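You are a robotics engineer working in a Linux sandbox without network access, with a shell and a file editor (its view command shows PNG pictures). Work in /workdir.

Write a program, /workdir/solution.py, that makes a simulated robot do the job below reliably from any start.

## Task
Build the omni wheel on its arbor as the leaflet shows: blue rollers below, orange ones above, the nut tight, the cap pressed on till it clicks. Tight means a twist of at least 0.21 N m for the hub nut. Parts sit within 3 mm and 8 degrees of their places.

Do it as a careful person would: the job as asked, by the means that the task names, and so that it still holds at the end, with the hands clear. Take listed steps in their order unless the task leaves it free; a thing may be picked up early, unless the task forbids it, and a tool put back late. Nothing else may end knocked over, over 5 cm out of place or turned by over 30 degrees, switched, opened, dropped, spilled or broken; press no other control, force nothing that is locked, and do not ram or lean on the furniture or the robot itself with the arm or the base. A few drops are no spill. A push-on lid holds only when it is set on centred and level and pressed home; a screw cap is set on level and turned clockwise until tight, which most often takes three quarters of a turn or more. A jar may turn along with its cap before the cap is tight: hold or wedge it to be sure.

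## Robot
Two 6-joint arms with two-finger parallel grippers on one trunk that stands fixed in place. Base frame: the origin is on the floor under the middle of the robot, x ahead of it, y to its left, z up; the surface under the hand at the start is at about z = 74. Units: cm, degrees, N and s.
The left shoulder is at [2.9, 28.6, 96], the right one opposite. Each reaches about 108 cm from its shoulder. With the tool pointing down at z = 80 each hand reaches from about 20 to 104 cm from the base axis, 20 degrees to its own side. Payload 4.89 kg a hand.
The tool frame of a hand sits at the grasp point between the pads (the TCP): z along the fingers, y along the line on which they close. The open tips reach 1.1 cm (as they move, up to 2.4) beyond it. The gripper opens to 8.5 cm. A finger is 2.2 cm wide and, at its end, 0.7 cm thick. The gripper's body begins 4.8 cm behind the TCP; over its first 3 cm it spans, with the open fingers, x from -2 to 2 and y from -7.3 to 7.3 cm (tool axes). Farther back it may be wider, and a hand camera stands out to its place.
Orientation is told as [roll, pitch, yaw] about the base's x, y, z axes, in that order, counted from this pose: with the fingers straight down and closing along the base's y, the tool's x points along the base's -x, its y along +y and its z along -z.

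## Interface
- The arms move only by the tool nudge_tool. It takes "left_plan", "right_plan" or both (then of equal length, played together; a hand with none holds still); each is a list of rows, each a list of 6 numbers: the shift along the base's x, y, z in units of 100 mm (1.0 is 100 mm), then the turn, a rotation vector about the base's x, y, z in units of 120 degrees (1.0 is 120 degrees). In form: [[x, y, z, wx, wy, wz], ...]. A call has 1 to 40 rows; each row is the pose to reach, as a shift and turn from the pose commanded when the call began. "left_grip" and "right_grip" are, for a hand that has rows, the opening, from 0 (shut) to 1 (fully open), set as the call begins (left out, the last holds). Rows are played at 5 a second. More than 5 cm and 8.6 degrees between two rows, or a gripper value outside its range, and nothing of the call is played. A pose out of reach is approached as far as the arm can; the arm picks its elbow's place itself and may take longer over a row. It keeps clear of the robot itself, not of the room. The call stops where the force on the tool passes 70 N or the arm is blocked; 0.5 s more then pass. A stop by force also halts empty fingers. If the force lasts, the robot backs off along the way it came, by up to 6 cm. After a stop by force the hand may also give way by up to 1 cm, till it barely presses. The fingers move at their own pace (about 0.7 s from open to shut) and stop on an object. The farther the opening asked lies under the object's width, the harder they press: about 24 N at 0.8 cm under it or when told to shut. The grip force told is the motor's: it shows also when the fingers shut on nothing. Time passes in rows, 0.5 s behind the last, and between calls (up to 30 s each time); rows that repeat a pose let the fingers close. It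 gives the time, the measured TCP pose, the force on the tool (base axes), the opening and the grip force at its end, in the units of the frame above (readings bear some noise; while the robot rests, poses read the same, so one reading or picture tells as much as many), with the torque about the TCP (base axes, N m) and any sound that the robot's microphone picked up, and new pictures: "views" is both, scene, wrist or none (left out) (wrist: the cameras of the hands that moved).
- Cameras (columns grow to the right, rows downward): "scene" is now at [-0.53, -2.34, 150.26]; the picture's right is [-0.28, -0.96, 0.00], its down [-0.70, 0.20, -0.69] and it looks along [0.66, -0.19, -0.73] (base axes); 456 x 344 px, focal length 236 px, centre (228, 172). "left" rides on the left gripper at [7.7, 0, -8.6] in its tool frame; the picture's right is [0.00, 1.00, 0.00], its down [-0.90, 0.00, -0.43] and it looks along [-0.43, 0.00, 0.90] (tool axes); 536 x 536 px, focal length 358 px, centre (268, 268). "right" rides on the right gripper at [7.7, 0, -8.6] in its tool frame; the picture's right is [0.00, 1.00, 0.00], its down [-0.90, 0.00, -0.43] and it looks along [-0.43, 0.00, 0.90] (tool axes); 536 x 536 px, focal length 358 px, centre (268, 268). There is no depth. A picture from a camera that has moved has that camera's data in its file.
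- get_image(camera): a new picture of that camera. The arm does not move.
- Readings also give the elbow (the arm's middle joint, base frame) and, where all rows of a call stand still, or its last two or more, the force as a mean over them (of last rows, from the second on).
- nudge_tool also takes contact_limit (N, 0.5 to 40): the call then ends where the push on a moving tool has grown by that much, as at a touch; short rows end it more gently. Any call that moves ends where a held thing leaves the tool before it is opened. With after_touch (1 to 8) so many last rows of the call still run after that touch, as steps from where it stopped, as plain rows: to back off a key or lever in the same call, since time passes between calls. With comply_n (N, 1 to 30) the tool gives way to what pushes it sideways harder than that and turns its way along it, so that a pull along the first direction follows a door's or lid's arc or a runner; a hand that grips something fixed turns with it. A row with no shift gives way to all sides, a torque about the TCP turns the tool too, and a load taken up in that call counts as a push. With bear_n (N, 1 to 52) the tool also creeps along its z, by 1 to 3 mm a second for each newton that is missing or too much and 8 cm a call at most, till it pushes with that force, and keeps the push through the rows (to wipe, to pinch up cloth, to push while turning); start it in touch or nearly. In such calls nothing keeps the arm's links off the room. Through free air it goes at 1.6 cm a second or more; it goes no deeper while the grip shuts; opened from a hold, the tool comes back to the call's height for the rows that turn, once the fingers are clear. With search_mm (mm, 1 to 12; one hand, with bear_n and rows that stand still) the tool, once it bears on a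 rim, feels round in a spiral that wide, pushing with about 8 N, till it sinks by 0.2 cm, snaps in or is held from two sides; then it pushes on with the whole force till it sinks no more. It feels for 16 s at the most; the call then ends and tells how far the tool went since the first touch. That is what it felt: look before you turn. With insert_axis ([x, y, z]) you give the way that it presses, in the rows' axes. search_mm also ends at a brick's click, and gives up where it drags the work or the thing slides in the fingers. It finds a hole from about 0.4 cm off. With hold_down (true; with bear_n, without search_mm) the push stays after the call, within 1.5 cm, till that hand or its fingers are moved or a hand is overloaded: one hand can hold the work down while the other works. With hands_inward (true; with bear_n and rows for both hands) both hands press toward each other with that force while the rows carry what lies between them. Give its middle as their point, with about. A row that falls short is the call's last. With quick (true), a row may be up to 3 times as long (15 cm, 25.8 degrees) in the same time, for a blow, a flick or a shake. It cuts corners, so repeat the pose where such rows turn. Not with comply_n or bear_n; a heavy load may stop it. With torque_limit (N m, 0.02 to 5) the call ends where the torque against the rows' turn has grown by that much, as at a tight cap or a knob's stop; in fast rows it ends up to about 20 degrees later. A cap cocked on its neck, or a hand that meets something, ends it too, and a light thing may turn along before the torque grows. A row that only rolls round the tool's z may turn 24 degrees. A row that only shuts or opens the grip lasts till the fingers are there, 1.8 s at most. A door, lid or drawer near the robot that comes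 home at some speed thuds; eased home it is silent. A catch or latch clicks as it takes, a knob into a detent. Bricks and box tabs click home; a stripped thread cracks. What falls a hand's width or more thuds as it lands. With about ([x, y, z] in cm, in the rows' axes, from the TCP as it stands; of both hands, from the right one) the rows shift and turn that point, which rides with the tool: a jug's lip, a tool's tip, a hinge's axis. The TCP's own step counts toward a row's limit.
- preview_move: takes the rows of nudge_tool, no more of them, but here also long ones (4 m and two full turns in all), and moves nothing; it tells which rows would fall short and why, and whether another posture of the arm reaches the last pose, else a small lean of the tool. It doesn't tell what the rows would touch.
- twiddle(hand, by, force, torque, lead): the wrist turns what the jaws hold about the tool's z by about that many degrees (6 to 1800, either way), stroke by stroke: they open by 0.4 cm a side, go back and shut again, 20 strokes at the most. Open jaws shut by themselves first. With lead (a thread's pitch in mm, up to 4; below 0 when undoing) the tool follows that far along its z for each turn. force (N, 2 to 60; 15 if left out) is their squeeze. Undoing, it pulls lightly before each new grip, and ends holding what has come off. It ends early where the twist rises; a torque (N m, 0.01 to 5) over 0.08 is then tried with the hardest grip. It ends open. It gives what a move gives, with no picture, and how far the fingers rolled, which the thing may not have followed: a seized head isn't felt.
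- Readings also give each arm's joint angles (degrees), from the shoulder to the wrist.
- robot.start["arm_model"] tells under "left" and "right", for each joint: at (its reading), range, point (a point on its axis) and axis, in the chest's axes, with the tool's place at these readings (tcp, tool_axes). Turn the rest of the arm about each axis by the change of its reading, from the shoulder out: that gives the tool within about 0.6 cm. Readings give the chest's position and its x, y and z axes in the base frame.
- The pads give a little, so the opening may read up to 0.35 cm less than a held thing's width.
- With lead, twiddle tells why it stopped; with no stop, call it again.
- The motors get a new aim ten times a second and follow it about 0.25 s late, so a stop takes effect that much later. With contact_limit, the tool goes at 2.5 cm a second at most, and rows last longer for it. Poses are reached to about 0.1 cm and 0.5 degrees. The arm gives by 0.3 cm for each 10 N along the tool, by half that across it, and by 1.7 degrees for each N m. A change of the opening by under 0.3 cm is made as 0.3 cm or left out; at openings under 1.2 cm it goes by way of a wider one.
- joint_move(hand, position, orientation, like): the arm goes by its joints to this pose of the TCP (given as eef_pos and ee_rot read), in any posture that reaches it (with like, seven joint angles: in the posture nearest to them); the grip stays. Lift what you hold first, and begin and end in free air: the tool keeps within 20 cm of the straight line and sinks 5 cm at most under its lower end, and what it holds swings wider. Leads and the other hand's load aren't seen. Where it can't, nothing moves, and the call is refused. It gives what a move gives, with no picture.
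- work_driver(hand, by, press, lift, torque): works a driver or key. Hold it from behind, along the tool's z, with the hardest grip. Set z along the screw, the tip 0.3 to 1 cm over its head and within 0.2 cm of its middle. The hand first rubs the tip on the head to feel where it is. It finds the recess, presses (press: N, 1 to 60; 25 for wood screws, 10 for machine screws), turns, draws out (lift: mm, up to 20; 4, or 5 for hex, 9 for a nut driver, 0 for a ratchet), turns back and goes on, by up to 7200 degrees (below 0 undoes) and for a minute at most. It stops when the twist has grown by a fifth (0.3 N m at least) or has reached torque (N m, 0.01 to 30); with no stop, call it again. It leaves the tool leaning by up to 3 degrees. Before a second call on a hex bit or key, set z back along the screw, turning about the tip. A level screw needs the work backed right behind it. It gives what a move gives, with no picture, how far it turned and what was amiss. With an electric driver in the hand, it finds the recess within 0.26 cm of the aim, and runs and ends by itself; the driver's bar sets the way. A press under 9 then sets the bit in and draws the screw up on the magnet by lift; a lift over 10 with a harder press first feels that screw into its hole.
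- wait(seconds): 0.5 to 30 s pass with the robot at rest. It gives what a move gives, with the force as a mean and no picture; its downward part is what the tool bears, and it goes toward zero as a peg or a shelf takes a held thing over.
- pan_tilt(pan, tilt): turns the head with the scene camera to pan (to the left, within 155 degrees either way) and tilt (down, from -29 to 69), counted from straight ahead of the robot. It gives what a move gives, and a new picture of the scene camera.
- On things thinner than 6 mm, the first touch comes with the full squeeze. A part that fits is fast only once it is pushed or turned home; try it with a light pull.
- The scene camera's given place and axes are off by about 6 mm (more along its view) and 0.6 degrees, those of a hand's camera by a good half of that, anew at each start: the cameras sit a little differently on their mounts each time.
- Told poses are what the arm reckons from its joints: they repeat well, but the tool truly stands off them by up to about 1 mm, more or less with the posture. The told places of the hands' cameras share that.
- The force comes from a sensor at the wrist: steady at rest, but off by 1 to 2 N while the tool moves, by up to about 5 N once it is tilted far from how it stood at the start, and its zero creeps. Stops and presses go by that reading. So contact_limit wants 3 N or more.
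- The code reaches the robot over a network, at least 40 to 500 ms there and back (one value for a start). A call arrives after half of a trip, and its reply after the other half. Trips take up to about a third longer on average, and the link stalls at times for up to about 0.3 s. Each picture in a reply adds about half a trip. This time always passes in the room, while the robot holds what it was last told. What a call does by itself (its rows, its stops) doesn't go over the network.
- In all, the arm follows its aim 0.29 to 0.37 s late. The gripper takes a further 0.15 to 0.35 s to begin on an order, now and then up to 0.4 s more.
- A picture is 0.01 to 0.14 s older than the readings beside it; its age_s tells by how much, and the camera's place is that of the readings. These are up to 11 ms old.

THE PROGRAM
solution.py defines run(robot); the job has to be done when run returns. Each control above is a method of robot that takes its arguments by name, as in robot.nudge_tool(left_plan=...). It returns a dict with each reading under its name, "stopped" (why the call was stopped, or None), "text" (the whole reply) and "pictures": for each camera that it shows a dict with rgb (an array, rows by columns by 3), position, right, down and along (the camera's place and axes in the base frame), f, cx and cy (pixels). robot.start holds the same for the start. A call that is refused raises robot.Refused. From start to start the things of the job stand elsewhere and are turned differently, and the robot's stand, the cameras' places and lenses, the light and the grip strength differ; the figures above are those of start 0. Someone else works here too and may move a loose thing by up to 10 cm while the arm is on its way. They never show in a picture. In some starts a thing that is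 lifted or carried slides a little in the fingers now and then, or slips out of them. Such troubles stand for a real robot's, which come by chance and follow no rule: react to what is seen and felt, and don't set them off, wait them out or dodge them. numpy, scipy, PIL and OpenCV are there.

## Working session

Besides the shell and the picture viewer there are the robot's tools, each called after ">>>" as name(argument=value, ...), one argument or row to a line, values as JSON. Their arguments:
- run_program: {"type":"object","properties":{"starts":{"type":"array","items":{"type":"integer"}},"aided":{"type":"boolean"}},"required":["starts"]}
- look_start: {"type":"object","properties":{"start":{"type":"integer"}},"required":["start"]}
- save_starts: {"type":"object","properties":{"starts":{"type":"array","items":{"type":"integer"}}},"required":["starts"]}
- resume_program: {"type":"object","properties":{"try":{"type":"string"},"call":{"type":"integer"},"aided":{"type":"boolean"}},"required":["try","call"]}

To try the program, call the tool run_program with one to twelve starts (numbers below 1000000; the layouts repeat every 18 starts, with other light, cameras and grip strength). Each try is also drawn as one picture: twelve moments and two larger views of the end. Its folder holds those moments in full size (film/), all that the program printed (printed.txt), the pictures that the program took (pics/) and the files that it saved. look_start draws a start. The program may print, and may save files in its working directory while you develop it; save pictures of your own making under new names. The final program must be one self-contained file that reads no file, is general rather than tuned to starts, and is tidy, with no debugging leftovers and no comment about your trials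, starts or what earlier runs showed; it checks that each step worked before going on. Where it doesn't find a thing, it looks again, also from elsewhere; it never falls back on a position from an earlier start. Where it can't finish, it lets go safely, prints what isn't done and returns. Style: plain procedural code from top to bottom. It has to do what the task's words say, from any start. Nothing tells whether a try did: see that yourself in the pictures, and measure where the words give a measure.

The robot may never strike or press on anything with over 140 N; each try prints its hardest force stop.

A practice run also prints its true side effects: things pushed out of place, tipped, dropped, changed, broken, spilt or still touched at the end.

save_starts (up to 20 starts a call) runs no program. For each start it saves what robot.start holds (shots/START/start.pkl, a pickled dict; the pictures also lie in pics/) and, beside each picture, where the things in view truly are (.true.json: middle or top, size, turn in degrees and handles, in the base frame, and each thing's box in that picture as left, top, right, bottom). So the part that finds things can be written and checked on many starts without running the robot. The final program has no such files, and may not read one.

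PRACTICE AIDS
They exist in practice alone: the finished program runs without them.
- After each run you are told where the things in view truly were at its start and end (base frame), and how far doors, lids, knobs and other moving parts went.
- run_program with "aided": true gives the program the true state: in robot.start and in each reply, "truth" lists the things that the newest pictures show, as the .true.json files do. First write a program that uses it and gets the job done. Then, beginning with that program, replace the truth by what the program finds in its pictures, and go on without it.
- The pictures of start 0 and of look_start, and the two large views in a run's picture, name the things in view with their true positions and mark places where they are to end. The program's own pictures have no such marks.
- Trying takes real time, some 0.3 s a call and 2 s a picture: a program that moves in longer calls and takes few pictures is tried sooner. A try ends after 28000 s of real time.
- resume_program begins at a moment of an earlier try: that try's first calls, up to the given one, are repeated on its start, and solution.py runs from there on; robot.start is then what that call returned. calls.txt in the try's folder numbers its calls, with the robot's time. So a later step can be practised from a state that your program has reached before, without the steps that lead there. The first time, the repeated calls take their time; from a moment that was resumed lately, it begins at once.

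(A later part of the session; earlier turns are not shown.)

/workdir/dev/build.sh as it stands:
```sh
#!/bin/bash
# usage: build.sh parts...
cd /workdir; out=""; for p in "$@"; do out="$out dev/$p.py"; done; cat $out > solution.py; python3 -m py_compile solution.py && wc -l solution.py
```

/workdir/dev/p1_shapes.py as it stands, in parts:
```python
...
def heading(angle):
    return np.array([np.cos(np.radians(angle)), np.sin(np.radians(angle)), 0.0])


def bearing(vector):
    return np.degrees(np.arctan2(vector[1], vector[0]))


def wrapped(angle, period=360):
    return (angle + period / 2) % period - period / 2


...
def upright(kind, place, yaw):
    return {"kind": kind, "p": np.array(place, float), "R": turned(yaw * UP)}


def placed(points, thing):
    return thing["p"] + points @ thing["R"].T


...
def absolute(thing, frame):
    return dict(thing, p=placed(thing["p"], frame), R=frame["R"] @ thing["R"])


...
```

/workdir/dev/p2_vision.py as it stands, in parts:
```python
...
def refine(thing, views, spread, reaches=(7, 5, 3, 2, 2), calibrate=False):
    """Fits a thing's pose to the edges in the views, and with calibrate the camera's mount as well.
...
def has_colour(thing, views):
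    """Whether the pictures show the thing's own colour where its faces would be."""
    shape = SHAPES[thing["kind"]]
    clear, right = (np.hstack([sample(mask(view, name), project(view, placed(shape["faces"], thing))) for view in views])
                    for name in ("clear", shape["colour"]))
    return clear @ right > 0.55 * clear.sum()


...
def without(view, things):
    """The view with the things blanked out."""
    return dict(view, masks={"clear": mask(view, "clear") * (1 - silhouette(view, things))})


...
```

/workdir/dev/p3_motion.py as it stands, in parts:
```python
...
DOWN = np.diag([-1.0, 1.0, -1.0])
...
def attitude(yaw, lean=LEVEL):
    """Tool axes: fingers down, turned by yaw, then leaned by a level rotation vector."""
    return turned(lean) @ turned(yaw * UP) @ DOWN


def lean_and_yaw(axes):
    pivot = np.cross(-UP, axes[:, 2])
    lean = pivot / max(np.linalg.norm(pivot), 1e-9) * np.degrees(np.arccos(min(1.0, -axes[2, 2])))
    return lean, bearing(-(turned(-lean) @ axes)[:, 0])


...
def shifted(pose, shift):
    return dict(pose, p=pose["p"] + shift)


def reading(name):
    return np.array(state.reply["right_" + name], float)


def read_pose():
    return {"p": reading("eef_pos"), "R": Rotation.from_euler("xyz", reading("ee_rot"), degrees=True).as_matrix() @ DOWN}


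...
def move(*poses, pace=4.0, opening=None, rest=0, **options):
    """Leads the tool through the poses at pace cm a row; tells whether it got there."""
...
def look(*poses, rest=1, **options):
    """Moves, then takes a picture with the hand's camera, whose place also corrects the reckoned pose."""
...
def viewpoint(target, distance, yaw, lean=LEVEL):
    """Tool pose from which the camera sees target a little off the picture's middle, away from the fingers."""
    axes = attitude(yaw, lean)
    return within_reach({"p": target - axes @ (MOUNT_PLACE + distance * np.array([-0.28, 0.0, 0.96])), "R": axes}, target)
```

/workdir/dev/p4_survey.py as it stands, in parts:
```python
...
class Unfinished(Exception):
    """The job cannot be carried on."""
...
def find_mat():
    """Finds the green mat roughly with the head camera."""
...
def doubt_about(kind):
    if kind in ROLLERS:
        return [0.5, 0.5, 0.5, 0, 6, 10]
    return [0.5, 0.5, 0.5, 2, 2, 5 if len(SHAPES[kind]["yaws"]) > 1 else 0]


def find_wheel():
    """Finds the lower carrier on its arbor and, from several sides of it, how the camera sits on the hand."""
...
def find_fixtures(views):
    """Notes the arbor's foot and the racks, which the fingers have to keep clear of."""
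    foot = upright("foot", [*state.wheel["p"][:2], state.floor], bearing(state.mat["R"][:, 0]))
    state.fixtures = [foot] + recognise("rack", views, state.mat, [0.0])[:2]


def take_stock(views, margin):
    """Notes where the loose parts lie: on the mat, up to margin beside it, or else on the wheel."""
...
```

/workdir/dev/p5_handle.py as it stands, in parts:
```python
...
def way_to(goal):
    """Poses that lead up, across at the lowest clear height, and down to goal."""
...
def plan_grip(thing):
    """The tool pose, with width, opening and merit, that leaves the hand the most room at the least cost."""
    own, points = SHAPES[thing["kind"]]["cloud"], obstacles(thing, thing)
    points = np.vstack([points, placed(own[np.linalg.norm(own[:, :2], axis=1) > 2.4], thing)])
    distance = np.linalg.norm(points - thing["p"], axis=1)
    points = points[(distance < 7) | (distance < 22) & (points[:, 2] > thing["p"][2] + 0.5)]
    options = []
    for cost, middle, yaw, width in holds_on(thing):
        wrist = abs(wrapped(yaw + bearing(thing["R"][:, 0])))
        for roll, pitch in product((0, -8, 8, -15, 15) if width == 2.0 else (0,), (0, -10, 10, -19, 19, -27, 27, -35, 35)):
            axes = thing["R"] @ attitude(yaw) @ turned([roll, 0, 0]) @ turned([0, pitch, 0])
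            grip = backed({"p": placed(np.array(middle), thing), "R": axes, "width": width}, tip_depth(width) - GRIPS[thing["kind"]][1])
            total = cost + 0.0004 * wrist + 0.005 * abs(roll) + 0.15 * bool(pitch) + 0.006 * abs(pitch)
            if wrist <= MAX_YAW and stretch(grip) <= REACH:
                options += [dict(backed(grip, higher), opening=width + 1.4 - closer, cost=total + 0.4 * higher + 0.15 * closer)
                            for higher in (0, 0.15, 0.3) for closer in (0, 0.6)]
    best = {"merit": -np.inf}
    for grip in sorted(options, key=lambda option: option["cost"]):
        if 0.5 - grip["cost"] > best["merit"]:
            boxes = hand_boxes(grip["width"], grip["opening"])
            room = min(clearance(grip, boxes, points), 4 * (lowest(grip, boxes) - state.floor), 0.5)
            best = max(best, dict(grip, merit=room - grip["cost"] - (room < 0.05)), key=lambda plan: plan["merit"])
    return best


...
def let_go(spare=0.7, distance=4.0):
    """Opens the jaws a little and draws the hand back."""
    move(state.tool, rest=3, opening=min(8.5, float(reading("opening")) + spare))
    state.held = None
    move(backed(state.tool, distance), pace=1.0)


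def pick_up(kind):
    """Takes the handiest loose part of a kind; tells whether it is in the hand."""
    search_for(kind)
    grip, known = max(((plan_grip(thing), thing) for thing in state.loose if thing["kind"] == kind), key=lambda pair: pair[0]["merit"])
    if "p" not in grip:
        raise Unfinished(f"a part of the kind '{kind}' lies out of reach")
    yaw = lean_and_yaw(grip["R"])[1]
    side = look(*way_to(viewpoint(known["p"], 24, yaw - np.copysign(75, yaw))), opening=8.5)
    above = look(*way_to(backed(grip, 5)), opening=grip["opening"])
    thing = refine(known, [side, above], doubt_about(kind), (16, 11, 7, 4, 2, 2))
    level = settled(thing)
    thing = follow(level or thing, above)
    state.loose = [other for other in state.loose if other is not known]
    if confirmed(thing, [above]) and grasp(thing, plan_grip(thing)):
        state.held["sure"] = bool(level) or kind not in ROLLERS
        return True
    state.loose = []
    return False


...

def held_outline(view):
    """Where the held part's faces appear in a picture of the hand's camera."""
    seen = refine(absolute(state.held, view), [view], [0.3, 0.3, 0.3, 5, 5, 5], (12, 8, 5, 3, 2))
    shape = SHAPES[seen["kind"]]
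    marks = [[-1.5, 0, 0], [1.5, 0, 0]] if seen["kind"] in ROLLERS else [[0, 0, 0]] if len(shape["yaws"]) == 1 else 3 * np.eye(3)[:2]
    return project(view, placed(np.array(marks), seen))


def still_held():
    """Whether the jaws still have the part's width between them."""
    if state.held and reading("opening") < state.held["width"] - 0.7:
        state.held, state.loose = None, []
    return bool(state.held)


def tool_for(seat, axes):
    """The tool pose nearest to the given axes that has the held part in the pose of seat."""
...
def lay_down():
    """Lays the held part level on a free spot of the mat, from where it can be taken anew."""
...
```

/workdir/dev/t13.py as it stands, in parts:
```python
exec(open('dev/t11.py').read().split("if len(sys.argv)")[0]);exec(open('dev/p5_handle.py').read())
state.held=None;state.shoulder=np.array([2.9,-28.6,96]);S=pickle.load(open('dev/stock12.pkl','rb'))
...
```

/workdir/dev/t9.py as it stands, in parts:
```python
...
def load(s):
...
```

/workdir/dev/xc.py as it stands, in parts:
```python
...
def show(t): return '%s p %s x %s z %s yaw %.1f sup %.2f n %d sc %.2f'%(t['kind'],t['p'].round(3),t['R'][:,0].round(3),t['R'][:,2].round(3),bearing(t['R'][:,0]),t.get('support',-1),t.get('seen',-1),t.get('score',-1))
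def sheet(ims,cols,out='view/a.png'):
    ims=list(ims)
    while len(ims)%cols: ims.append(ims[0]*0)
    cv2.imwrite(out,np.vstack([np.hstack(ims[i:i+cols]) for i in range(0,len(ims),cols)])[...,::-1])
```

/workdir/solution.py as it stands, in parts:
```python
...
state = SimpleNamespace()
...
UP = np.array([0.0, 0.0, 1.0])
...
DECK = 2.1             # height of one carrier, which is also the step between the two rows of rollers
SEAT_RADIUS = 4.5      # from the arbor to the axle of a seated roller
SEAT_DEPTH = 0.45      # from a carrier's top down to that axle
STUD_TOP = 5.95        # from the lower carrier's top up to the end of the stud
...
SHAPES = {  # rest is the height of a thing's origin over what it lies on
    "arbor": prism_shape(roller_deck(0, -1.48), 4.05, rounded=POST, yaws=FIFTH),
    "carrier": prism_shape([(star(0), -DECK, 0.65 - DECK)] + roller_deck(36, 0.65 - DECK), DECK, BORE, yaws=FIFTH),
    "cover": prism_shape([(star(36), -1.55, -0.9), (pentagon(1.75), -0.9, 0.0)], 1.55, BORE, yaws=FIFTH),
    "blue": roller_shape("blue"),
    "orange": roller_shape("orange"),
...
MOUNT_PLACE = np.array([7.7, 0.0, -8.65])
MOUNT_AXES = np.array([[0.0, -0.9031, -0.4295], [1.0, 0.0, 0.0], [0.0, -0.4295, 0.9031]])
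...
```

```bash
cd /workdir; python3 - <<'E'
p=open('dev/p5_handle.py').read()
p=p.replace('''        wrist = abs(wrapped(yaw + bearing(thing["R"][:, 0])))
        for roll, pitch in product((0, -8, 8, -15, 15) if width == 2.0 else (0,), (0, -10, 10, -19, 19, -27, 27, -35, 35)):''','''        wrist, barrel = abs(wrapped(yaw + bearing(thing["R"][:, 0]))), thing["kind"] in ROLLERS and width < AXLE
        for roll, pitch in product((0, -8, 8, -15, 15) if barrel else (0,), (0, -10, 10, -19, 19, -27, 27, -35, 35)):''')
p=p.replace('''for higher in (0, 0.15, 0.3) for closer in (0, 0.6)]''','''for higher in (0, 0.15, 0.3) + barrel * (0.65, 0.95) for closer in (0, 0.6)]''')
p=p.replace('cost=total + 0.4 * higher + 0.15 * closer','cost=total + 0.5 * higher + 0.15 * closer')
p=p.replace('''        state.held["sure"] = bool(level) or kind not in ROLLERS
        return True
''','''        return held_true(bool(level))
''')
p=p.replace('''    """Takes the handiest loose part of a kind; tells whether it is in the hand."""''','''    """Takes the handiest loose part of a kind; tells whether it sits in the hand so that it can be fitted."""''')
p=p.replace('''def held_outline(view):''','''def held_true(from_mat):
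    """Whether the held part sits square and deep enough between the jaws for its place on the wheel."""
    held = state.held
    if held["kind"] in ROLLERS:
        return from_mat and abs(held["R"][0, 0]) > 0.997 and abs(held["p"][0]) < 0.25 and held["p"][2] < 2.35
    return held["kind"] in DISCS or held["R"][2, 2] < -0.997


def held_outline(view):''')
open('dev/p5_handle.py','w').write(p)
E
cat > dev/p6_build.py <<'E'


# ---------------------------------------------------------------- building the wheel

TRIES = 8              # how often a part may be picked up
NUT_TORQUE = 0.3       # N m
HEIGHTS = {"carrier": DECK, "cover": 3.65, "washer": 3.95, "nut": 4.95, "cap": 6.35}    # tops over the lower carrier's


def carry_to(pose, deck):
    """Carries the held part to a pose near the wheel and looks at both.

    Gives the deck as it is seen from there, or None if the part has slid in the fingers or out of them.
    """
    view = look(*way_to(pose))
    if not still_held() or np.abs(held_outline(view) - state.held["outline"]).max() > 4:
        return None
    above = [thing for thing in state.built if thing["kind"] in ROLLERS and thing["p"][2] > deck["p"][2] - 1]
    return refine(deck, [without(view, above + [absolute(state.held, view)])], [0.05, 0.05, 0.005, 0, 0, 0.7], (4, 3, 2, 2))


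def height_over(seat):
    return placed(state.held["p"], read_pose())[2] - seat["p"][2]


def pocket(kind, deck, angle):
    """A roller's seat in the pocket at an angle of a deck, and tool axes that lean away from the stud there."""
    outward = bearing(deck["R"][:, 0]) + angle
    seat = upright(kind, deck["p"] + SEAT_RADIUS * heading(outward) - SEAT_DEPTH * UP, outward + 90)
    return seat, attitude(wrapped(outward + 90, 180), 14 * heading(outward + 90))


def feel_into_pocket(seat, axes):
    """Lowers the held roller till its axle is in the slots, shifting it by where it touches; tells whether it is in."""
    pose = tool_for(seat, axes)
    along, across = iter((0.08, -0.08, 0.16, -0.16, 0.04, -0.04, 0.24, -0.24)), iter((0.2, -0.2, 0.4, -0.4))
    shift = [0.0, 0.0, 0.0]
    while None not in shift and still_held():
        aim = shifted(pose, seat["R"] @ shift)
        move(shifted(aim, 1.5 * UP), pace=0.6)
        move(shifted(aim, -0.15 * UP), pace=0.09, contact_limit=3)
        height = height_over(seat)
        if height < 0.42:
            return still_held()
        move(shifted(state.tool, UP * (1.5 - height)), pace=0.6)
        if height > 0.85:
            shift[0] = next(along, None)
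        else:
            shift[1] = next(across, None)
    return False


def fit_roller(kind, deck, angle):
    for _ in range(TRIES):
        seen = pick_up(kind) and carry_to(shifted(tool_for(*pocket(kind, deck, angle)), 3 * UP), deck)
        if seen and feel_into_pocket(*pocket(kind, seen, angle)):
            let_go()
            if note_seated(pocket(kind, seen, angle)[0]):
                return
        elif still_held():
            lay_down()
    raise Unfinished(f"one of the {kind} rollers would not go into its pocket")


def note_seated(seat):
    """Looks whether a part is in its seat, and notes it as built if so."""
    views = [look(*way_to(viewpoint(seat["p"], 21, lean_and_yaw(state.tool["R"])[1])), opening=8.5)]
    thing = refine(seat, views, [0.3, 0.3, 0.02, 0, 3, 5] if seat["kind"] in ROLLERS else doubt_about(seat["kind"]), (9, 6, 4, 3, 2))
    if confirmed(thing, views) and np.linalg.norm(thing["p"] - seat["p"]) < 0.25:
        state.built.append(seat)
        return True
    state.loose = []
    return False


def wheel_sides(thing):
    """Fits a part of the wheel to pictures from three sides."""
    views = [look(*way_to(viewpoint(thing["p"], 22, yaw)), opening=8.5) for yaw in (-100, 0, 100)]
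    thing = refine(thing, views, [0.2, 0.2, 0.3, 0, 0, 3], (7, 5, 3, 2, 2))
    return thing if confirmed(thing, views) else None


def lower_onto_stud(kind, deck):
    """Takes a part, brings it over the stud and lowers it by touch; gives its seat, or None if it wasn't brought."""
    if not pick_up(kind):
        return None
    seat = dict(shifted(state.wheel, HEIGHTS[kind] * UP), kind=kind)
    over = UP * (STUD_TOP + SHAPES[kind]["rest"] + 1 - HEIGHTS[kind])
    pose = tool_for(seat, DOWN)
    seen = carry_to(shifted(pose, over - 4 * pose["R"][:, 0] * [1, 1, 0]), deck)
    if not seen:
        return None
    seat["p"][:2] = seen["p"][:2]
    pose = tool_for(seat, pose["R"])
    move(shifted(pose, over), pace=1.5)
    move(shifted(pose, -0.2 * UP), pace=0.2, contact_limit=3)
    return seat if still_held() else None


def stack(kind, deck):
    """Puts a carrier, the cover or the washer on the wheel; gives it as it lies there."""
    for _ in range(TRIES):
        seat = lower_onto_stud(kind, deck)
        for _ in range(2):
            if seat and still_held() and height_over(seat) > 0.25:
                move(state.tool, rest=4, bear_n=10, search_mm=4, insert_axis=[0, 0, -1])
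                state.tool = read_pose()
                move(shifted(state.tool, -UP * (height_over(seat) + 0.2)), pace=0.2, contact_limit=3)
        if seat and still_held() and height_over(seat) < 0.3:
            let_go(0.7, 6)
            thing = wheel_sides(seat)
            if thing and abs(thing["p"] - seat["p"]).max() < 0.25:
                state.built.append(thing)
                return thing
            state.loose = []
        elif still_held():
            lay_down()
    raise Unfinished(f"the {kind} would not go onto the wheel")


def begin(robot):
    """Sets up what is known at the start and moves the left hand out of the way."""
    start = robot.start
    state.robot, state.reply = robot, start
    state.tool, state.held, state.floor = read_pose(), None, 74.2
    state.built, state.loose, state.fixtures = [], [], []
    state.shoulder = start["chest position"] + start["arm_model"]["right"]["point"][0] @ np.array(start["chest axes"])
    state.lens_place, state.lens_axes = MOUNT_PLACE, MOUNT_AXES
    aside = max(0, 40 - start["left_eef_pos"][1])
    robot.nudge_tool(left_plan=[[0, aside / 100 * step, 0, 0, 0, 0] for step in range(1, 11)])
E
cat > dev/xl.py <<'E'

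import time as _time
_log=open('log.txt','w');_t0=_time.time();_n=[0];PICS=[]
def L(*a): print('%4.0f #%d'%(_time.time()-_t0,_n[0]),*a,file=_log,flush=True)
def brief(t):
    if t is None or isinstance(t,bool): return str(t)
    if 'kind' in t:
        ax=t['R'][:,0 if t['kind'] in ROLLERS else 2]
        return '%s %s ax %s yaw %.1f s%.2f n%d'%(t['kind'],t['p'].round(2),ax.round(3),bearing(t['R'][:,0]),t.get('support',-1),t.get('seen',-1))
    if 'p' not in t: return str(t)
    l,y=lean_and_yaw(t['R']);return '%s yaw %.0f lean %s'%(t['p'].round(2),y,l[:2].round(0))+(' o%.1f m%.2f c%.2f'%(t['opening'],t['merit'],t['cost']) if 'merit' in t else '')
class Spy:
    def __init__(s,r): s.r=r;s.start=r.start;s.Refused=r.Refused
    def __getattr__(s,name):
        f=getattr(s.r,name)
        def g(**k):
            _n[0]+=1;r=f(**k);snd=[l for l in r['text'].split('\n') if any(w in l.lower() for w in ('sound','click','thud','heard','crack','out of reach'))]
            if r['stopped'] or snd or name!='nudge_tool' or 'bear_n' in k:
                L('  *',name,{a:b for a,b in k.items() if 'plan' not in a},'stop:',str(r['stopped'])[:110],[x[:200] for x in snd],'F',r['right_contact_force'],'T',r['right_ft_torque'],'o',r['right_opening'])
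            if name!='nudge_tool' or 'bear_n' in k: L('    ',[l[:400] for l in r['text'].split('\n') if not l.startswith(('left_','right_','chest','head','time'))])
            return r
        return g
def _wrap(name,fn):
    f=globals()[name]
    def g(*a,**k):
        r=f(*a,**k);fn(r,*a,**k);return r
    globals()[name]=g
_begin=begin
def begin(robot): _begin(Spy(robot))
_mv=make_view
def make_view(p,o):
    v=_mv(p,o);v['n']=_n[0];PICS.append((_n[0],p,o));return v
_wrap('find_wheel',lambda r:L('wheel',brief(state.wheel),'lens',(state.lens_place-MOUNT_PLACE).round(2)))
_wrap('take_stock',lambda r,*a:L('stock',' '.join('%s%s'%(t['kind'][:2],t['p'].round(1)) for t in state.loose)))
_wrap('follow',lambda r,t,v:L('  follow',brief(r),'d',(r['p']-t['p']).round(2)))
_wrap('settled',lambda r,t:L('  fit2',brief(t),'settled',bool(r)))
_wrap('grasp',lambda r,t,g:L('grasp',r,brief(g),'open',float(reading('opening')),'held',brief(state.held)))
_wrap('held_outline',lambda r,v:L('  outline',(r-state.held.get('outline',r)).round(1).ravel()) if 'outline' in state.held else 0)
_wrap('carry_to',lambda r,p,d:L('carry',brief(r),'d',r and (r['p']-d['p']).round(3),r and round(wrapped(bearing(r['R'][:,0])-bearing(d['R'][:,0])),2)))
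_wrap('height_over',lambda r,s:L('  height %.2f'%r,'lat',((placed(state.held['p'],read_pose())-s['p'])@s['R'])[:2].round(2)))
_wrap('lay_down',lambda r:L('LAY DOWN'))
_wrap('wheel_sides',lambda r,t:L('sides',brief(r),r and (r['p']-t['p']).round(2)))
_cf=confirmed
def confirmed(t,v):
    r=_cf(t,v);state.last=t
    if len(v)<4 and not r: L('  UNCONFIRMED',brief(t),has_colour(t,v))
    return r
_wrap('note_seated',lambda r,s:L('SEATED' if r else 'NOT SEATED',brief(state.last),((state.last['p']-s['p'])@s['R']).round(2)))
def dump():
    pickle.dump({k:v for k,v in vars(state).items() if k not in('robot','reply')},open('state_%d.pkl'%_n[0],'wb'));L('dump')
E
cat > dev/x5.py <<'E'

def run(robot):
    begin(robot)
    try:
        find_mat()
        views=find_wheel();find_fixtures(views);take_stock(views,7);dump()
        for k in range(5): fit_roller("blue",state.wheel,72*k);dump()
        mid=stack("carrier",state.wheel);dump()
        for k in range(5): fit_roller("orange",mid,36+72*k);dump()
        cover=stack("cover",mid);dump()
        stack("washer",cover);dump()
    except Unfinished as e: print(e)
    finally: pickle.dump(PICS,open('P.pkl','wb'))
E
dev/build.sh p1_shapes p2_vision p3_motion p4_survey p5_handle p6_build xc xl x5
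```

```text
1062 solution.py
```

>>> run_program(
  starts=[0],
)

```text
start 0: the program ran to its end; ended at 700 s after 236 calls; force stops 0; side effects: none; picture: runs/012_start0/film.png
truly, at the start (base frame, cm): middle carrier middle [81.4, -0.4, 75.2], turned 121.0 degrees; wheel cover middle [83.0, -37.3, 75.0], turned -131.0 degrees; blue roller middle [62.7, -12.7, 75.2], turned 166.0 degrees; blue roller middle [89.7, -16.1, 75.2], turned -9.0 degrees; blue roller middle [69.0, -1.0, 75.9], turned 0.0 degrees; blue roller middle [62.0, 7.4, 75.2], turned -153.0 degrees; blue roller middle [86.7, -26.5, 75.2], turned -12.0 degrees; orange roller middle [61.1, 1.5, 75.2], turned -115.0 degrees; orange roller middle [59.1, -33.4, 75.2], turned 90.0 degrees; orange roller middle [70.8, -13.4, 75.2], turned 4.0 degrees; orange roller middle [61.8, -40.0, 75.2], turned -112.0 degrees; orange roller middle [69.7, -17.3, 75.7], turned 177.0 degrees; hub washer middle [61.0, -7.5, 75.5], turned -90.0 degrees; hub nut middle [57.3, -9.3, 74.7], turned 85.0 degrees; hub cap middle [61.1, -18.0, 74.9], turned 113.0 degrees; network module middle [66.5, 36.5, 75.8], turned -90.0 degrees
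truly, at the end (base frame, cm): middle carrier middle [80.5, -14.5, 79.3], turned 127.0 degrees; wheel cover middle [80.4, -14.5, 81.1], turned -161.0 degrees; blue roller middle [76.0, -14.6, 77.8], turned -90.0 degrees; blue roller middle [84.1, -11.8, 77.8], turned -53.0 degrees; blue roller middle [79.2, -18.8, 77.8], turned 162.0 degrees; blue roller middle [84.2, -17.1, 77.8], turned 54.0 degrees; orange roller middle [81.9, -10.3, 79.9], turned 163.0 degrees; orange roller middle [76.9, -17.2, 79.9], turned -53.0 degrees; orange roller middle [85.0, -14.5, 79.9], turned -89.0 degrees; orange roller middle [76.9, -11.9, 79.9], turned -125.0 degrees; orange roller middle [81.9, -18.7, 79.9], turned -162.0 degrees; hub washer middle [80.5, -14.5, 82.0], turned -90.0 degrees; hub nut middle [57.3, -9.3, 74.7], turned 85.0 degrees; hub cap middle [61.1, -18.0, 74.9], turned 113.0 degrees; lower carrier middle [80.6, -14.5, 80.1], turned -89.0 degrees; leaflet middle [107.7, -19.7, 87.3], turned -87.0 degrees
```

```bash
cd /workdir; cut -c1-210 runs/012_start0/log.txt | head -60
```

```text
  56 #16 wheel arbor [ 80.52 -14.49  78.3 ] ax [-0. -0.  1.] yaw 36.0 s0.76 n3839 lens [ 0.04 -0.11 -0.28]
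  62 #16 stock bl[ 62.8 -12.6  75.2] bl[62.   7.4 75.1] bl[ 86.7 -26.4  75.2] bl[ 89.8 -16.1  75.2] bl[69.  -1.  75.9] ca[81.5 -0.4 76.2] or[ 70.8 -13.3  75.2] or[ 69.7 -17.2  75.8] or[ 61.8 -40.   75.6] or[ 59
  62 #16 dump
  80 #18   fit2 blue [69.03 -1.01 75.81] ax [ 0.998  0.01  -0.058] yaw 0.6 s0.84 n129 settled False
  80 #18   follow blue [69.04 -1.   75.81] ax [ 0.998  0.012 -0.058] yaw 0.7 s0.80 n74 d [ 0.01  0.   -0.  ]
  88 #21   follow blue [69.07 -0.99 75.81] ax [ 0.998  0.003 -0.058] yaw 0.2 s0.55 n42 d [ 0.03  0.01 -0.  ]
  88 #21 grasp True [69.15 -1.   77.74] yaw 1 lean [-0.  3.] o3.4 m0.50 c0.00 open 1.88 held blue [ 0.02 -0.    1.96] ax [-1.    -0.01   0.003] yaw -179.5 s0.55 n42
  96 #23   * nudge_tool {'contact_limit': 3} stop: stopped in row 20 (right hand): the force on the tool changed by as much as was asked; the commanded pose now  [] F [0.3, -0.5, 2.1] T [0.07, 0.04, 0.01] o 1.8
  99 #25 LAY DOWN
 108 #27   fit2 blue [76.58  8.86 75.29] ax [ 1.     0.001 -0.018] yaw 0.0 s0.87 n131 settled True
 108 #27   follow blue [76.61  8.86 75.25] ax [ 1.    -0.002 -0.   ] yaw -0.1 s0.84 n75 d [ 0.03 -0.   -0.  ]
 116 #30   follow blue [76.64  8.86 75.25] ax [ 1.     0.003 -0.   ] yaw 0.1 s0.84 n45 d [ 0.03 -0.   -0.  ]
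 116 #30 grasp True [76.61  8.86 77.19] yaw -0 lean [-0.  0.] o3.4 m0.50 c0.00 open 1.96 held blue [-0.    0.    1.98] ax [-1.     0.003  0.005] yaw 179.8 s0.84 n45
 121 #31   outline [ 1.2 -0.1 -0.4 -0.7]
 121 #31 carry arbor [ 80.52 -14.48  78.3 ] ax [-0. -0.  1.] yaw 36.1 s0.69 n343 d [ 0.     0.014 -0.001] 0.09
 129 #33   * nudge_tool {'contact_limit': 3} stop: stopped in row 19 (right hand): the force on the tool changed by as much as was asked; the commanded pose now  [] F [0.9, -0.9, 2.0] T [0.07, 0.1, 0.0] o 1.92
 129 #33   height 0.05 lat [0.03 0.04]
 136 #36 SEATED blue [ 84.08 -11.86  77.85] ax [-0.587  0.809  0.012] yaw 126.0 s0.77 n64 [ 0.02  0.08 -0.  ]
 136 #36 dump
 146 #38   fit2 blue [ 86.7  -26.52  75.31] ax [-0.976  0.216  0.021] yaw 167.5 s0.94 n131 settled True
 146 #38   follow blue [ 86.72 -26.53  75.25] ax [-0.976  0.217  0.   ] yaw 167.5 s0.95 n75 d [ 0.03 -0.01 -0.  ]
 153 #41   follow blue [ 86.72 -26.53  75.25] ax [-0.976  0.217  0.   ] yaw 167.5 s0.00 n23 d [0. 0. 0.]
 157 #43 grasp False [ 86.72 -26.53  77.19] yaw -13 lean [-0.  0.] o3.4 m0.49 c0.01 open 3.4 held None
 184 #50 stock bl[ 62.8 -12.6  75.2] bl[ 90.3 -31.5  75.1] bl[62.   7.4 75.2] bl[ 89.8 -16.1  75.1] ca[81.4 -0.4 76.2] or[ 70.8 -13.4  75.2] or[ 69.7 -17.2  75.7] or[ 61.7 -40.   75.6] or[61.1  1.5 75.2] or[ 59
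 198 #52   fit2 blue [ 89.74 -16.16  75.32] ax [-0.986  0.164  0.012] yaw 170.6 s0.91 n131 settled True
 198 #52   follow blue [ 89.74 -16.17  75.25] ax [-0.986  0.164 -0.   ] yaw 170.5 s0.92 n75 d [-0.   -0.01  0.  ]
 208 #55   follow blue [ 89.76 -16.11  75.25] ax [-0.992  0.129  0.   ] yaw 172.6 s0.51 n47 d [ 0.02  0.05 -0.  ]
 208 #55 grasp True [ 89.69 -16.43  77.17] yaw -9 lean [ 8. -1.] o3.4 m0.46 c0.04 open 1.96 held blue [0.05 0.02 1.96] ax [ 0.999 -0.039 -0.006] yaw -2.2 s0.51 n47
 215 #56   outline [-0.7  0.4  0.9  0.4]
 215 #56 carry arbor [ 80.5 -14.5  78.3] ax [-0. -0.  1.] yaw 36.1 s0.73 n336 d [-0.017 -0.003 -0.001] 0.11
 223 #58   * nudge_tool {'contact_limit': 3} stop: stopped in row 19 (right hand): the force on the tool changed by as much as was asked; the commanded pose now  [] F [1.0, -0.2, 1.3] T [-0.02, 0.06, 0.04] o 1.
 223 #58   height 0.04 lat [ 0.01 -0.04]
 231 #61 SEATED blue [ 79.1  -10.23  77.85] ax [-0.957 -0.287  0.035] yaw -163.3 s0.78 n64 [ 0.01  0.01 -0.  ]
 231 #61 dump
 239 #63   fit2 blue [ 62.74 -12.63  75.24] ax [-0.973  0.231  0.029] yaw 166.6 s0.94 n131 settled True
 239 #63   follow blue [ 62.73 -12.65  75.25] ax [-0.972  0.237  0.   ] yaw 166.3 s0.93 n75 d [-0.01 -0.02 -0.  ]
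 247 #66   follow blue [ 62.73 -12.7   75.25] ax [-0.966  0.257  0.   ] yaw 165.1 s0.60 n48 d [ 0.   -0.04 -0.  ]
 247 #66 grasp True [ 62.73 -12.65  77.19] yaw -14 lean [0. 0.] o3.4 m0.49 c0.01 open 2.0 held blue [ 0.03 -0.03  1.96] ax [ 1.     0.02  -0.005] yaw 1.1 s0.60 n48
 257 #67   outline [-0.7  0.7  1.1  1. ]
 257 #67 carry arbor [ 80.49 -14.49  78.3 ] ax [-0. -0.  1.] yaw 35.6 s0.70 n312 d [-0.026  0.003  0.   ] -0.4
 266 #69   height -0.03 lat [-0.07 -0.01]
 273 #72 SEATED blue [ 76.07 -14.37  77.85] ax [-0.005 -1.     0.006] yaw -90.3 s0.81 n64 [-0.09  0.07 -0.  ]
 273 #72 dump
 285 #74   fit2 blue [61.99  7.4  75.22] ax [ 0.894  0.446 -0.037] yaw 26.5 s0.92 n128 settled True
 285 #74   follow blue [61.98  7.4  75.25] ax [ 0.895  0.446 -0.   ] yaw 26.5 s0.91 n74 d [-0.01  0.01 -0.  ]
 293 #77   follow blue [61.95  7.46 75.25] ax [ 0.88   0.475 -0.   ] yaw 28.4 s0.63 n46 d [-0.03  0.05 -0.  ]
 294 #77 grasp True [61.98  7.4  77.18] yaw 26 lean [-0.  0.] o3.4 m0.49 c0.01 open 2.0 held blue [0.05 0.03 1.97] ax [-0.999  0.036  0.001] yaw 177.9 s0.63 n46
 301 #78   outline [-0.1  0.4 -0.  -0.2]
 301 #78 carry arbor [ 80.5  -14.52  78.3 ] ax [-0. -0.  1.] yaw 35.6 s0.78 n170 d [-0.015 -0.023 -0.001] -0.37
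 311 #80   * nudge_tool {'contact_limit': 3} stop: stopped in row 19 (right hand): the force on the tool changed by as much as was asked; the commanded pose now  [] F [-0.2, -0.6, 0.8] T [0.08, -0.02, 0.01] o 2
 311 #80   height 0.04 lat [0.01 0.06]
 318 #83 SEATED blue [ 79.14 -18.77  77.85] ax [ 0.936 -0.351  0.024] yaw -20.6 s0.78 n64 [0.05 0.03 0.  ]
 318 #83 dump
 328 #85   fit2 blue [ 90.25 -31.48  75.17] ax [-0.156  0.986  0.059] yaw 99.0 s0.95 n132 settled True
 328 #85   follow blue [ 90.24 -31.49  75.25] ax [-0.14  0.99  0.  ] yaw 98.0 s0.92 n76 d [-0.02 -0.01 -0.  ]
 339 #88   follow blue [ 90.23 -31.48  75.25] ax [-0.191  0.982  0.   ] yaw 101.0 s0.52 n46 d [-0.01  0.01 -0.  ]
 339 #88 grasp True [ 89.97 -31.53  77.17] yaw -82 lean [ 1. -8.] o3.4 m0.32 c0.07 open 1.96 held blue [0.04 0.04 1.94] ax [ 0.999 -0.049 -0.01 ] yaw -2.8 s0.52 n46
 351 #89   outline [ 0.8 -0.5 -0.8  1.2]
 351 #89 carry arbor [ 80.53 -14.49  78.3 ] ax [-0. -0.  1.] yaw 35.2 s0.75 n178 d [ 0.013  0.004 -0.001] -0.81
 360 #91   * nudge_tool {'contact_limit': 3} stop: stopped in row 18 (right hand): the force on the tool changed by as much as was asked; the commanded pose now  [] F [0.3, -0.8, 1.6] T [0.1, 0.05, 0.0] o 1.96
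```

View /workdir/runs/012_start0/film.png

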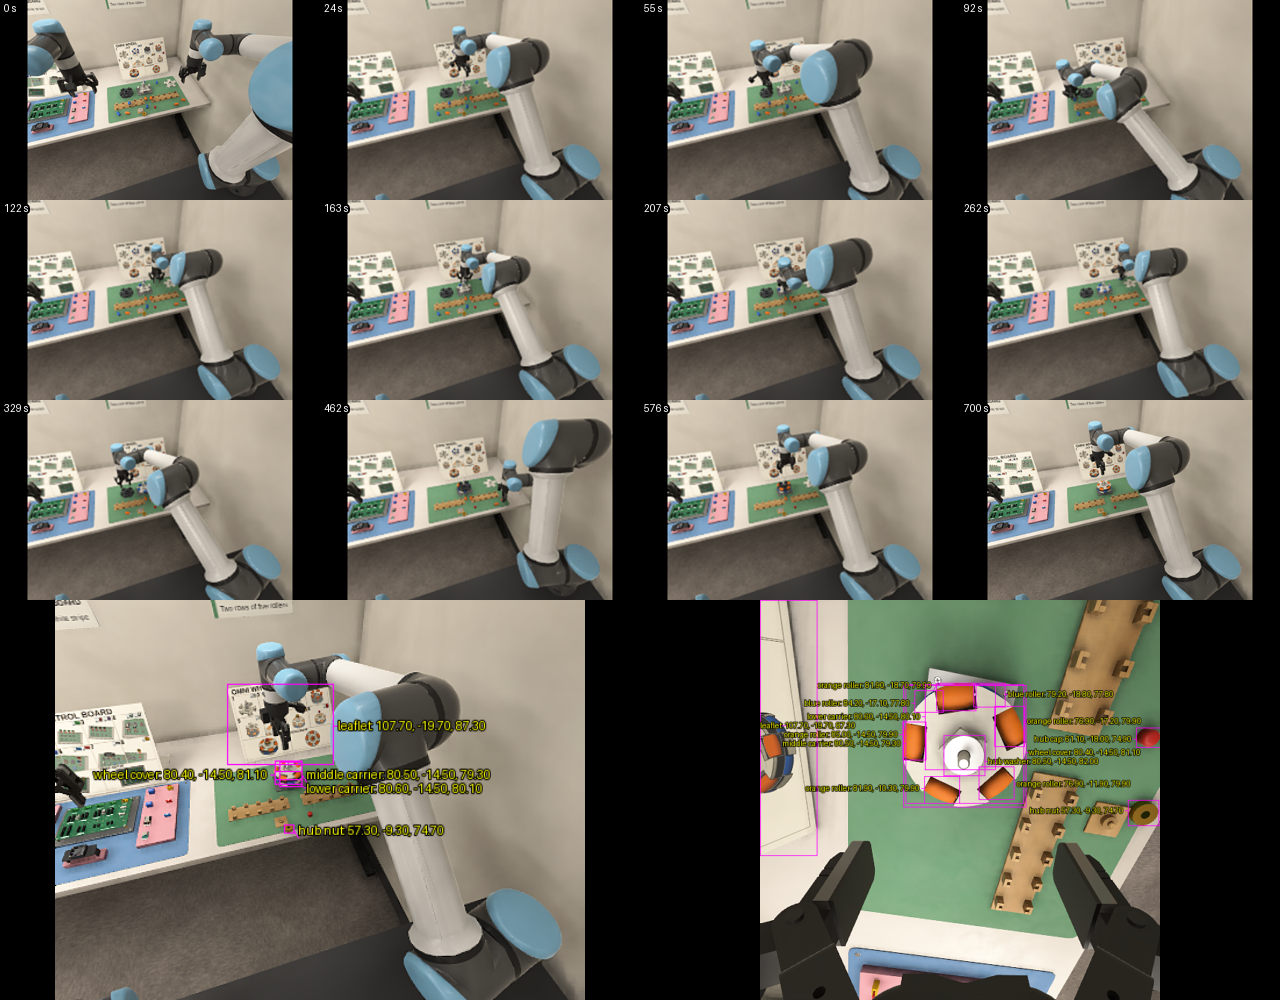

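```bash
cd /workdir; cat > dev/lg.sh <<'E'
#!/bin/bash
# compact log: lg.sh run [from] [to]
grep -v -e ' follow ' -e ' fit2 ' -e ' dump' -e ' stock ' runs/$1/log.txt | sed -e "s/stop: stopped in row \([0-9]*\) (right hand): the force on the tool changed by as much as was asked; the commanded pose now  \[\]/touch\1/" -e "s/\* nudge_tool {'contact_limit': [0-9.]*}//" -e 's/  */ /g' -e 's/\[ /[/g' | awk -v a=${2:-0} -v b=${3:-9999} '{n=substr($2,2)+0; if(n>=a&&n<=b)print}' | cut -c1-${W:-170}
E
chmod +x dev/lg.sh; dev/lg.sh 012_start0 91; grep -n "unsure\|UNCONF" runs/012_start0/log.txt | head
```

```text
 360 #91 touch18 F [0.3, -0.8, 1.6] T [0.1, 0.05, 0.0] o 1.96
 360 #91 height 0.23 lat [0.01 -0.01]
 369 #94 SEATED blue [84.13 -17.15 77.86] ax [0.607 0.795 0.011] yaw 52.6 s0.80 n64 [0.03 0.03 0. ]
 390 #99 * nudge_tool {'views': 'wrist', 'right_grip': 0.0} stop: stopped in row 1 (right hand): the held thing left the tool; the commanded pose is now the measured one 
 396 #101 grasp False [81.47 -0.58 78.3 ] yaw 13 lean [0. 0.] o5.3 m0.22 c0.16 open 5.36 held None
 452 #115 grasp False [81.64 -1.16 78.29] yaw 13 lean [-0. 0.] o5.3 m0.22 c0.16 open 5.36 held None
 508 #127 grasp True [81.85 -1.82 78.3 ] yaw 14 lean [0. 0.] o5.3 m0.22 c0.16 open 3.92 held carrier [0.01 0.2 1.98] ax [-0.003 -0.001 -1. ] yaw 162.1 s0.68 n491
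 514 #128 outline [0.2 0. -0. -0.1]
 514 #128 carry arbor [80.54 -14.49 78.3 ] ax [-0. -0. 1.] yaw 35.9 s0.78 n80 d [0.024 -0.001 -0. ] -0.02
 534 #131 stop: stopped in row 6 (right hand): the force on the tool changed by as much as was asked; the commanded pose now l [] F [0.7, -0.6, 0.9] T [0.09, 0.12, 0.02] 
 534 #131 height 0.29 lat [0. 0.02]
 574 #132 * nudge_tool {'bear_n': 10, 'search_mm': 4, 'insert_axis': [0, 0, -1]} stop: stopped in row 5 (right hand): it sank and bears again, or is held from two sides; 
 574 #132 ["right joints allow a turn about the tool's z of: [180.0, -160.0]", 'the right tool went since the first touch: [-0.12, -0.17, -0.22]', 'stopped in row 5 (righ
 574 #132 height -0.05 lat [-0.14 -0.05]
 577 #133 height -0.06 lat [-0.14 -0.04]
 577 #133 height -0.06 lat [-0.14 -0.04]
 602 #138 sides carrier [80.47 -14.57 80.24] ax [-0. -0. 1.] yaw 36.5 s0.79 n1968 [-0.07 -0.07 -0.16]
 624 #143 grasp True [61.05 1.49 77.19] yaw 66 lean [-0. 0.] o3.4 m0.47 c0.03 open 1.96 held orange [0.01 0.01 1.92] ax [-1. -0.001 -0.002] yaw -179.9 s0.80 n45
 632 #144 outline [0.5 -1. -0.5 -0.6]
 632 #144 carry carrier [80.5 -14.61 80.24] ax [-0. -0. 1.] yaw 36.4 s0.61 n508 d [0.027 -0.038 0.001] -0.04
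 644 #146 touch19 F [0.8, -0.3, 0.8] T [0.02, 0.05, 0.01] o 1.92
 644 #146 height 0.15 lat [0.03 -0. ]
 653 #149 SEATED orange [82. -10.42 79.79] ax [-0.954 0.295 -0.056] yaw 162.8 s0.83 n63 [-0.16 0.06 0. ]
 672 #154 grasp True [61.8 -40.06 77.19] yaw 68 lean [-0. 0.] o3.4 m0.47 c0.03 open 2.0 held orange [0.04 0. 1.92] ax [-1. 0.002 0.004] yaw 179.9 s0.82 n45
 680 #155 outline [0.2 0.4 -0.8 -0.5]
 680 #155 carry carrier [80.55 -14.56 80.24] ax [-0. -0. 1.] yaw 36.2 s0.67 n509 d [0.072 0.009 0.002] -0.22
 691 #157 touch18 F [0.1, -0.5, 0.9] T [0.05, 0.04, 0.07] o 1.96
 691 #157 height 0.17 lat [0.01 -0.02]
 699 #160 SEATED orange [77.01 -11.83 79.79] ax [-0.591 -0.806 -0.029] yaw -126.3 s0.73 n63 [-0.15 0.04 -0. ]
 718 #165 grasp True [59.13 -33.37 77.19] yaw 90 lean [-0. 0.] o3.4 m0.46 c0.04 open 2.0 held orange [0.04 0. 1.95] ax [-1. -0.006 0.002] yaw -179.7 s0.85 n47
 730 #166 outline [-0.1 -0.8 -0.2 -0.2]
 730 #166 carry carrier [80.56 -14.57 80.24] ax [-0. -0. 1.] yaw 35.9 s0.68 n297 d [0.088 -0.005 0.002] -0.51
 741 #168 touch17 F [0.1, -0.7, 1.2] T [0.04, 0.08, 0.03] o 2.0
 741 #168 height 0.19 lat [-0. -0.03]
 751 #171 SEATED orange [77.05 -17.36 79.79] ax [0.566 -0.823 0.05 ] yaw -55.5 s0.73 n64 [0.19 0.02 0. ]
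 775 #176 grasp True [69.09 -17.28 77.73] yaw -3 lean [0. 2.] o2.8 m0.11 c0.31 open 1.96 held orange [-0.72 0. 1.92] ax [-1. 0.001 -0.004] yaw 179.9 s0.92 n48
 786 #178 touch20 F [0.3, -0.9, 1.3] T [0.1, 0.04, 0.03] o 1.96
 789 #180 LAY DOWN
 810 #185 grasp True [60.71 -23.91 77.19] yaw 0 lean [-0. 0.] o3.4 m0.50 c0.00 open 1.96 held orange [0.02 -0. 1.94] ax [-1. -0.003 -0.003] yaw -179.8 s0.86 n44
 817 #186 outline [0.2 -0.3 0.5 -0.2]
 817 #186 carry carrier [80.51 -14.5 80.24] ax [-0. -0. 1.] yaw 36.2 s0.72 n219 d [0.035 0.064 0.001] -0.27
 824 #188 stop: stopped in row 7 (right hand): the force on the tool changed by as much as was asked; the commanded pose now l [] F [-0.2, -1.1, 1.4] T [0.06, 0.01, 0.01]
 824 #188 height 1.13 lat [0.02 0.04]
 835 #191 stop: stopped in row 8 (right hand): the force on the tool changed by as much as was asked; the commanded pose now l [] F [-0.1, -0.7, 1.1] T [0.11, 0.05, 0.01]
 835 #191 height 1.14 lat [0.09 -0. ]
 849 #194 touch18 F [0.2, -0.9, 0.1] T [0.09, 0.06, 0.02] o 1.96
 849 #194 height 0.21 lat [-0.08 -0.04]
 857 #197 SEATED orange [82.05 -18.75 79.79] ax [0.935 0.344 0.085] yaw 20.2 s0.70 n63 [0.14 -0.02 -0. ]
 880 #202 grasp True [70.91 -13.96 77.41] yaw 6 lean [15. 1.] o3.4 m0.23 c0.23 open 1.92 held orange [0.04 0.04 2.26] ax [-1. -0.004 0.002] yaw -179.8 s0.76 n46
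 891 #203 outline [-0.3 -1.4 -0.7 0.4]
 891 #203 carry carrier [80.44 -14.61 80.24] ax [-0. -0. 1.] yaw 36.1 s0.77 n225 d [-0.032 -0.045 -0. ] -0.33
 904 #205 touch18 F [0.6, -0.3, 1.0] T [0.01, 0.05, 0.04] o 1.92
 904 #205 height 0.15 lat [0.01 -0.01]
 913 #208 SEATED orange [84.9 -14.78 79.79] ax [0.04 0.998 -0.055] yaw 87.7 s0.68 n63 [-0.17 0.04 0. ]
 931 #213 grasp True [83.08 -37.16 77.62] yaw 13 lean [0. -0.] o5.3 m0.35 c0.08 open 3.92 held cover [-0.01 -0.21 1.87] ax [-0.001 -0.004 -1. ] yaw 126.2 s0.87 n277
 939 #214 outline [-0.1 -0.2 0.2 0.1]
 939 #214 carry carrier [80.47 -14.54 80.24] ax [-0. -0. 1.] yaw 35.8 s0.91 n99 d [-0. 0.027 -0.001] -0.63
 953 #216 touch25 F [-0.2, -0.3, 1.0] T [0.01, 0.01, 0.02] o 3.92
 953 #216 height 0.39 lat [0.08 0.04]
1007 #217 * nudge_tool {'bear_n': 10, 'search_mm': 4, 'insert_axis': [0, 0, -1]} stop: stopped in row 5 (right hand): it sank and bears again, or is held from two sides; 
1007 #217 ["right joints allow a turn about the tool's z of: [140.0, -200.0]", 'the right tool went since the first touch: [-0.1, -0.23, -0.18]', 'stopped in row 5 (right
1007 #217 height 0.01 lat [-0.11 -0.07]
1013 #218 stop: stopped in row 2 (right hand): the force on the tool changed by as much as was asked; the commanded pose now l [] F [0.8, 0.5, 1.1] T [-0.01, 0.06, 0.02] 
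1013 #218 height 0.01 lat [-0.09 -0.05]
1013 #218 height 0.01 lat [-0.09 -0.05]
1039 #223 sides cover [80.48 -14.57 82.01] ax [-0. -0. 1.] yaw 36.5 s0.89 n1006 [0. -0.03 0.06]
1059 #228 grasp True [61.05 -7.51 77.57] yaw 0 lean [1. 0.] o4.8 m0.50 c0.00 open 3.4 held washer [0.02 -0. 1.92] ax [-0.002 -0. -1. ] yaw -180.0 s0.66 n71
1069 #229 outline [-0.7 -0.5]
1069 #229 carry cover [80.49 -14.56 82.01] ax [-0. -0. 1.] yaw 36.5 s0.86 n336 d [0.01 0.005 -0.002] 0.04
1088 #231 touch18 F [0.2, -0.7, 1.0] T [0.08, 0.06, 0.01] o 3.4
1088 #231 height 0.02 lat [0.07 0.03]
1088 #231 height 0.02 lat [0.07 0.03]
1088 #231 height 0.02 lat [0.07 0.03]
1115 #236 sides washer [80.49 -14.52 82.15] ax [-0. -0. 1.] yaw 36.0 s0.71 n222 [-0. 0.04 -0.1 ]
```

```bash
cd /workdir; awk '{n=substr($2,2)+0; if(n>=95&&n<=115)print}' runs/012_start0/log.txt | grep -v stock | cut -c1-260; cat > dev/v.py <<'E'
# v.py run zoom half n...   crops of the pictures taken at calls n (centre crop around the jaws)
import sys,pickle,cv2,numpy as np
P={n:(p,o) for n,p,o in pickle.load(open(f'runs/{sys.argv[1]}/P.pkl','rb'))};z=float(sys.argv[2]);h=int(sys.argv[3]);ims=[]
for a in sys.argv[4:]:
    n,*c=a.split(':');cx,cy=(int(c[0]),int(c[1])) if c else (268,310)
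    n=min(P,key=lambda k:abs(k-int(n)))
    im=cv2.copyMakeBorder(P[n][0]['rgb'],300,300,300,300,0)[cy+300-h:cy+300+h,cx+300-h:cx+300+h]
    im=cv2.resize(im,None,fx=z,fy=z,interpolation=cv2.INTER_CUBIC);im=np.clip(255*(im/255)**.75,0,255).astype(np.uint8);cv2.putText(im,str(n),(4,18),0,.6,(255,255,0),2);ims.append(im)
cols=max(1,min(len(ims),int(1500/(2*h*z))))
while len(ims)%cols: ims.append(ims[0]*0)
cv2.imwrite('view/a.png',np.vstack([np.hstack(ims[i:i+cols]) for i in range(0,len(ims),cols)])[...,::-1])
E
python3 dev/v.py 012_start0 1.4 175 99 113 127
```

```text
 380 #96   fit2 carrier [81.45 -0.39 76.22] ax [ 0.001 -0.003  1.   ] yaw 31.0 s0.85 n1306 settled True
 381 #96   follow carrier [81.42 -0.38 76.34] ax [ 0. -0.  1.] yaw 31.0 s0.78 n654 d [-0.03  0.01 -0.02]
 390 #99   * nudge_tool {'views': 'wrist', 'right_grip': 0.0} stop: stopped in row 1 (right hand): the held thing left the tool; the commanded pose is now the measured one [] F [0.4, -0.8, 1.9] T [0.06, 0.06, -0.02] o 0.0
 390 #99   follow carrier [81.44 -0.44 76.34] ax [ 0. -0.  1.] yaw 30.6 s0.17 n434 d [ 0.02 -0.06 -0.  ]
 396 #101 grasp False [81.47 -0.58 78.3 ] yaw 13 lean [0. 0.] o5.3 m0.22 c0.16 open 5.36 held None
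 439 #110   fit2 carrier [81.6  -0.97 76.22] ax [ 0.001 -0.003  1.   ] yaw 31.3 s0.84 n1308 settled True
 439 #110   follow carrier [81.59 -0.96 76.34] ax [0. 0. 1.] yaw 31.3 s0.76 n656 d [-0.01  0.01 -0.02]
 447 #113   follow carrier [81.68 -1.   76.34] ax [0. 0. 1.] yaw 31.2 s0.12 n434 d [ 0.09 -0.04  0.  ]
 452 #115 grasp False [81.64 -1.16 78.29] yaw 13 lean [-0.  0.] o5.3 m0.22 c0.16 open 5.36 held None
```

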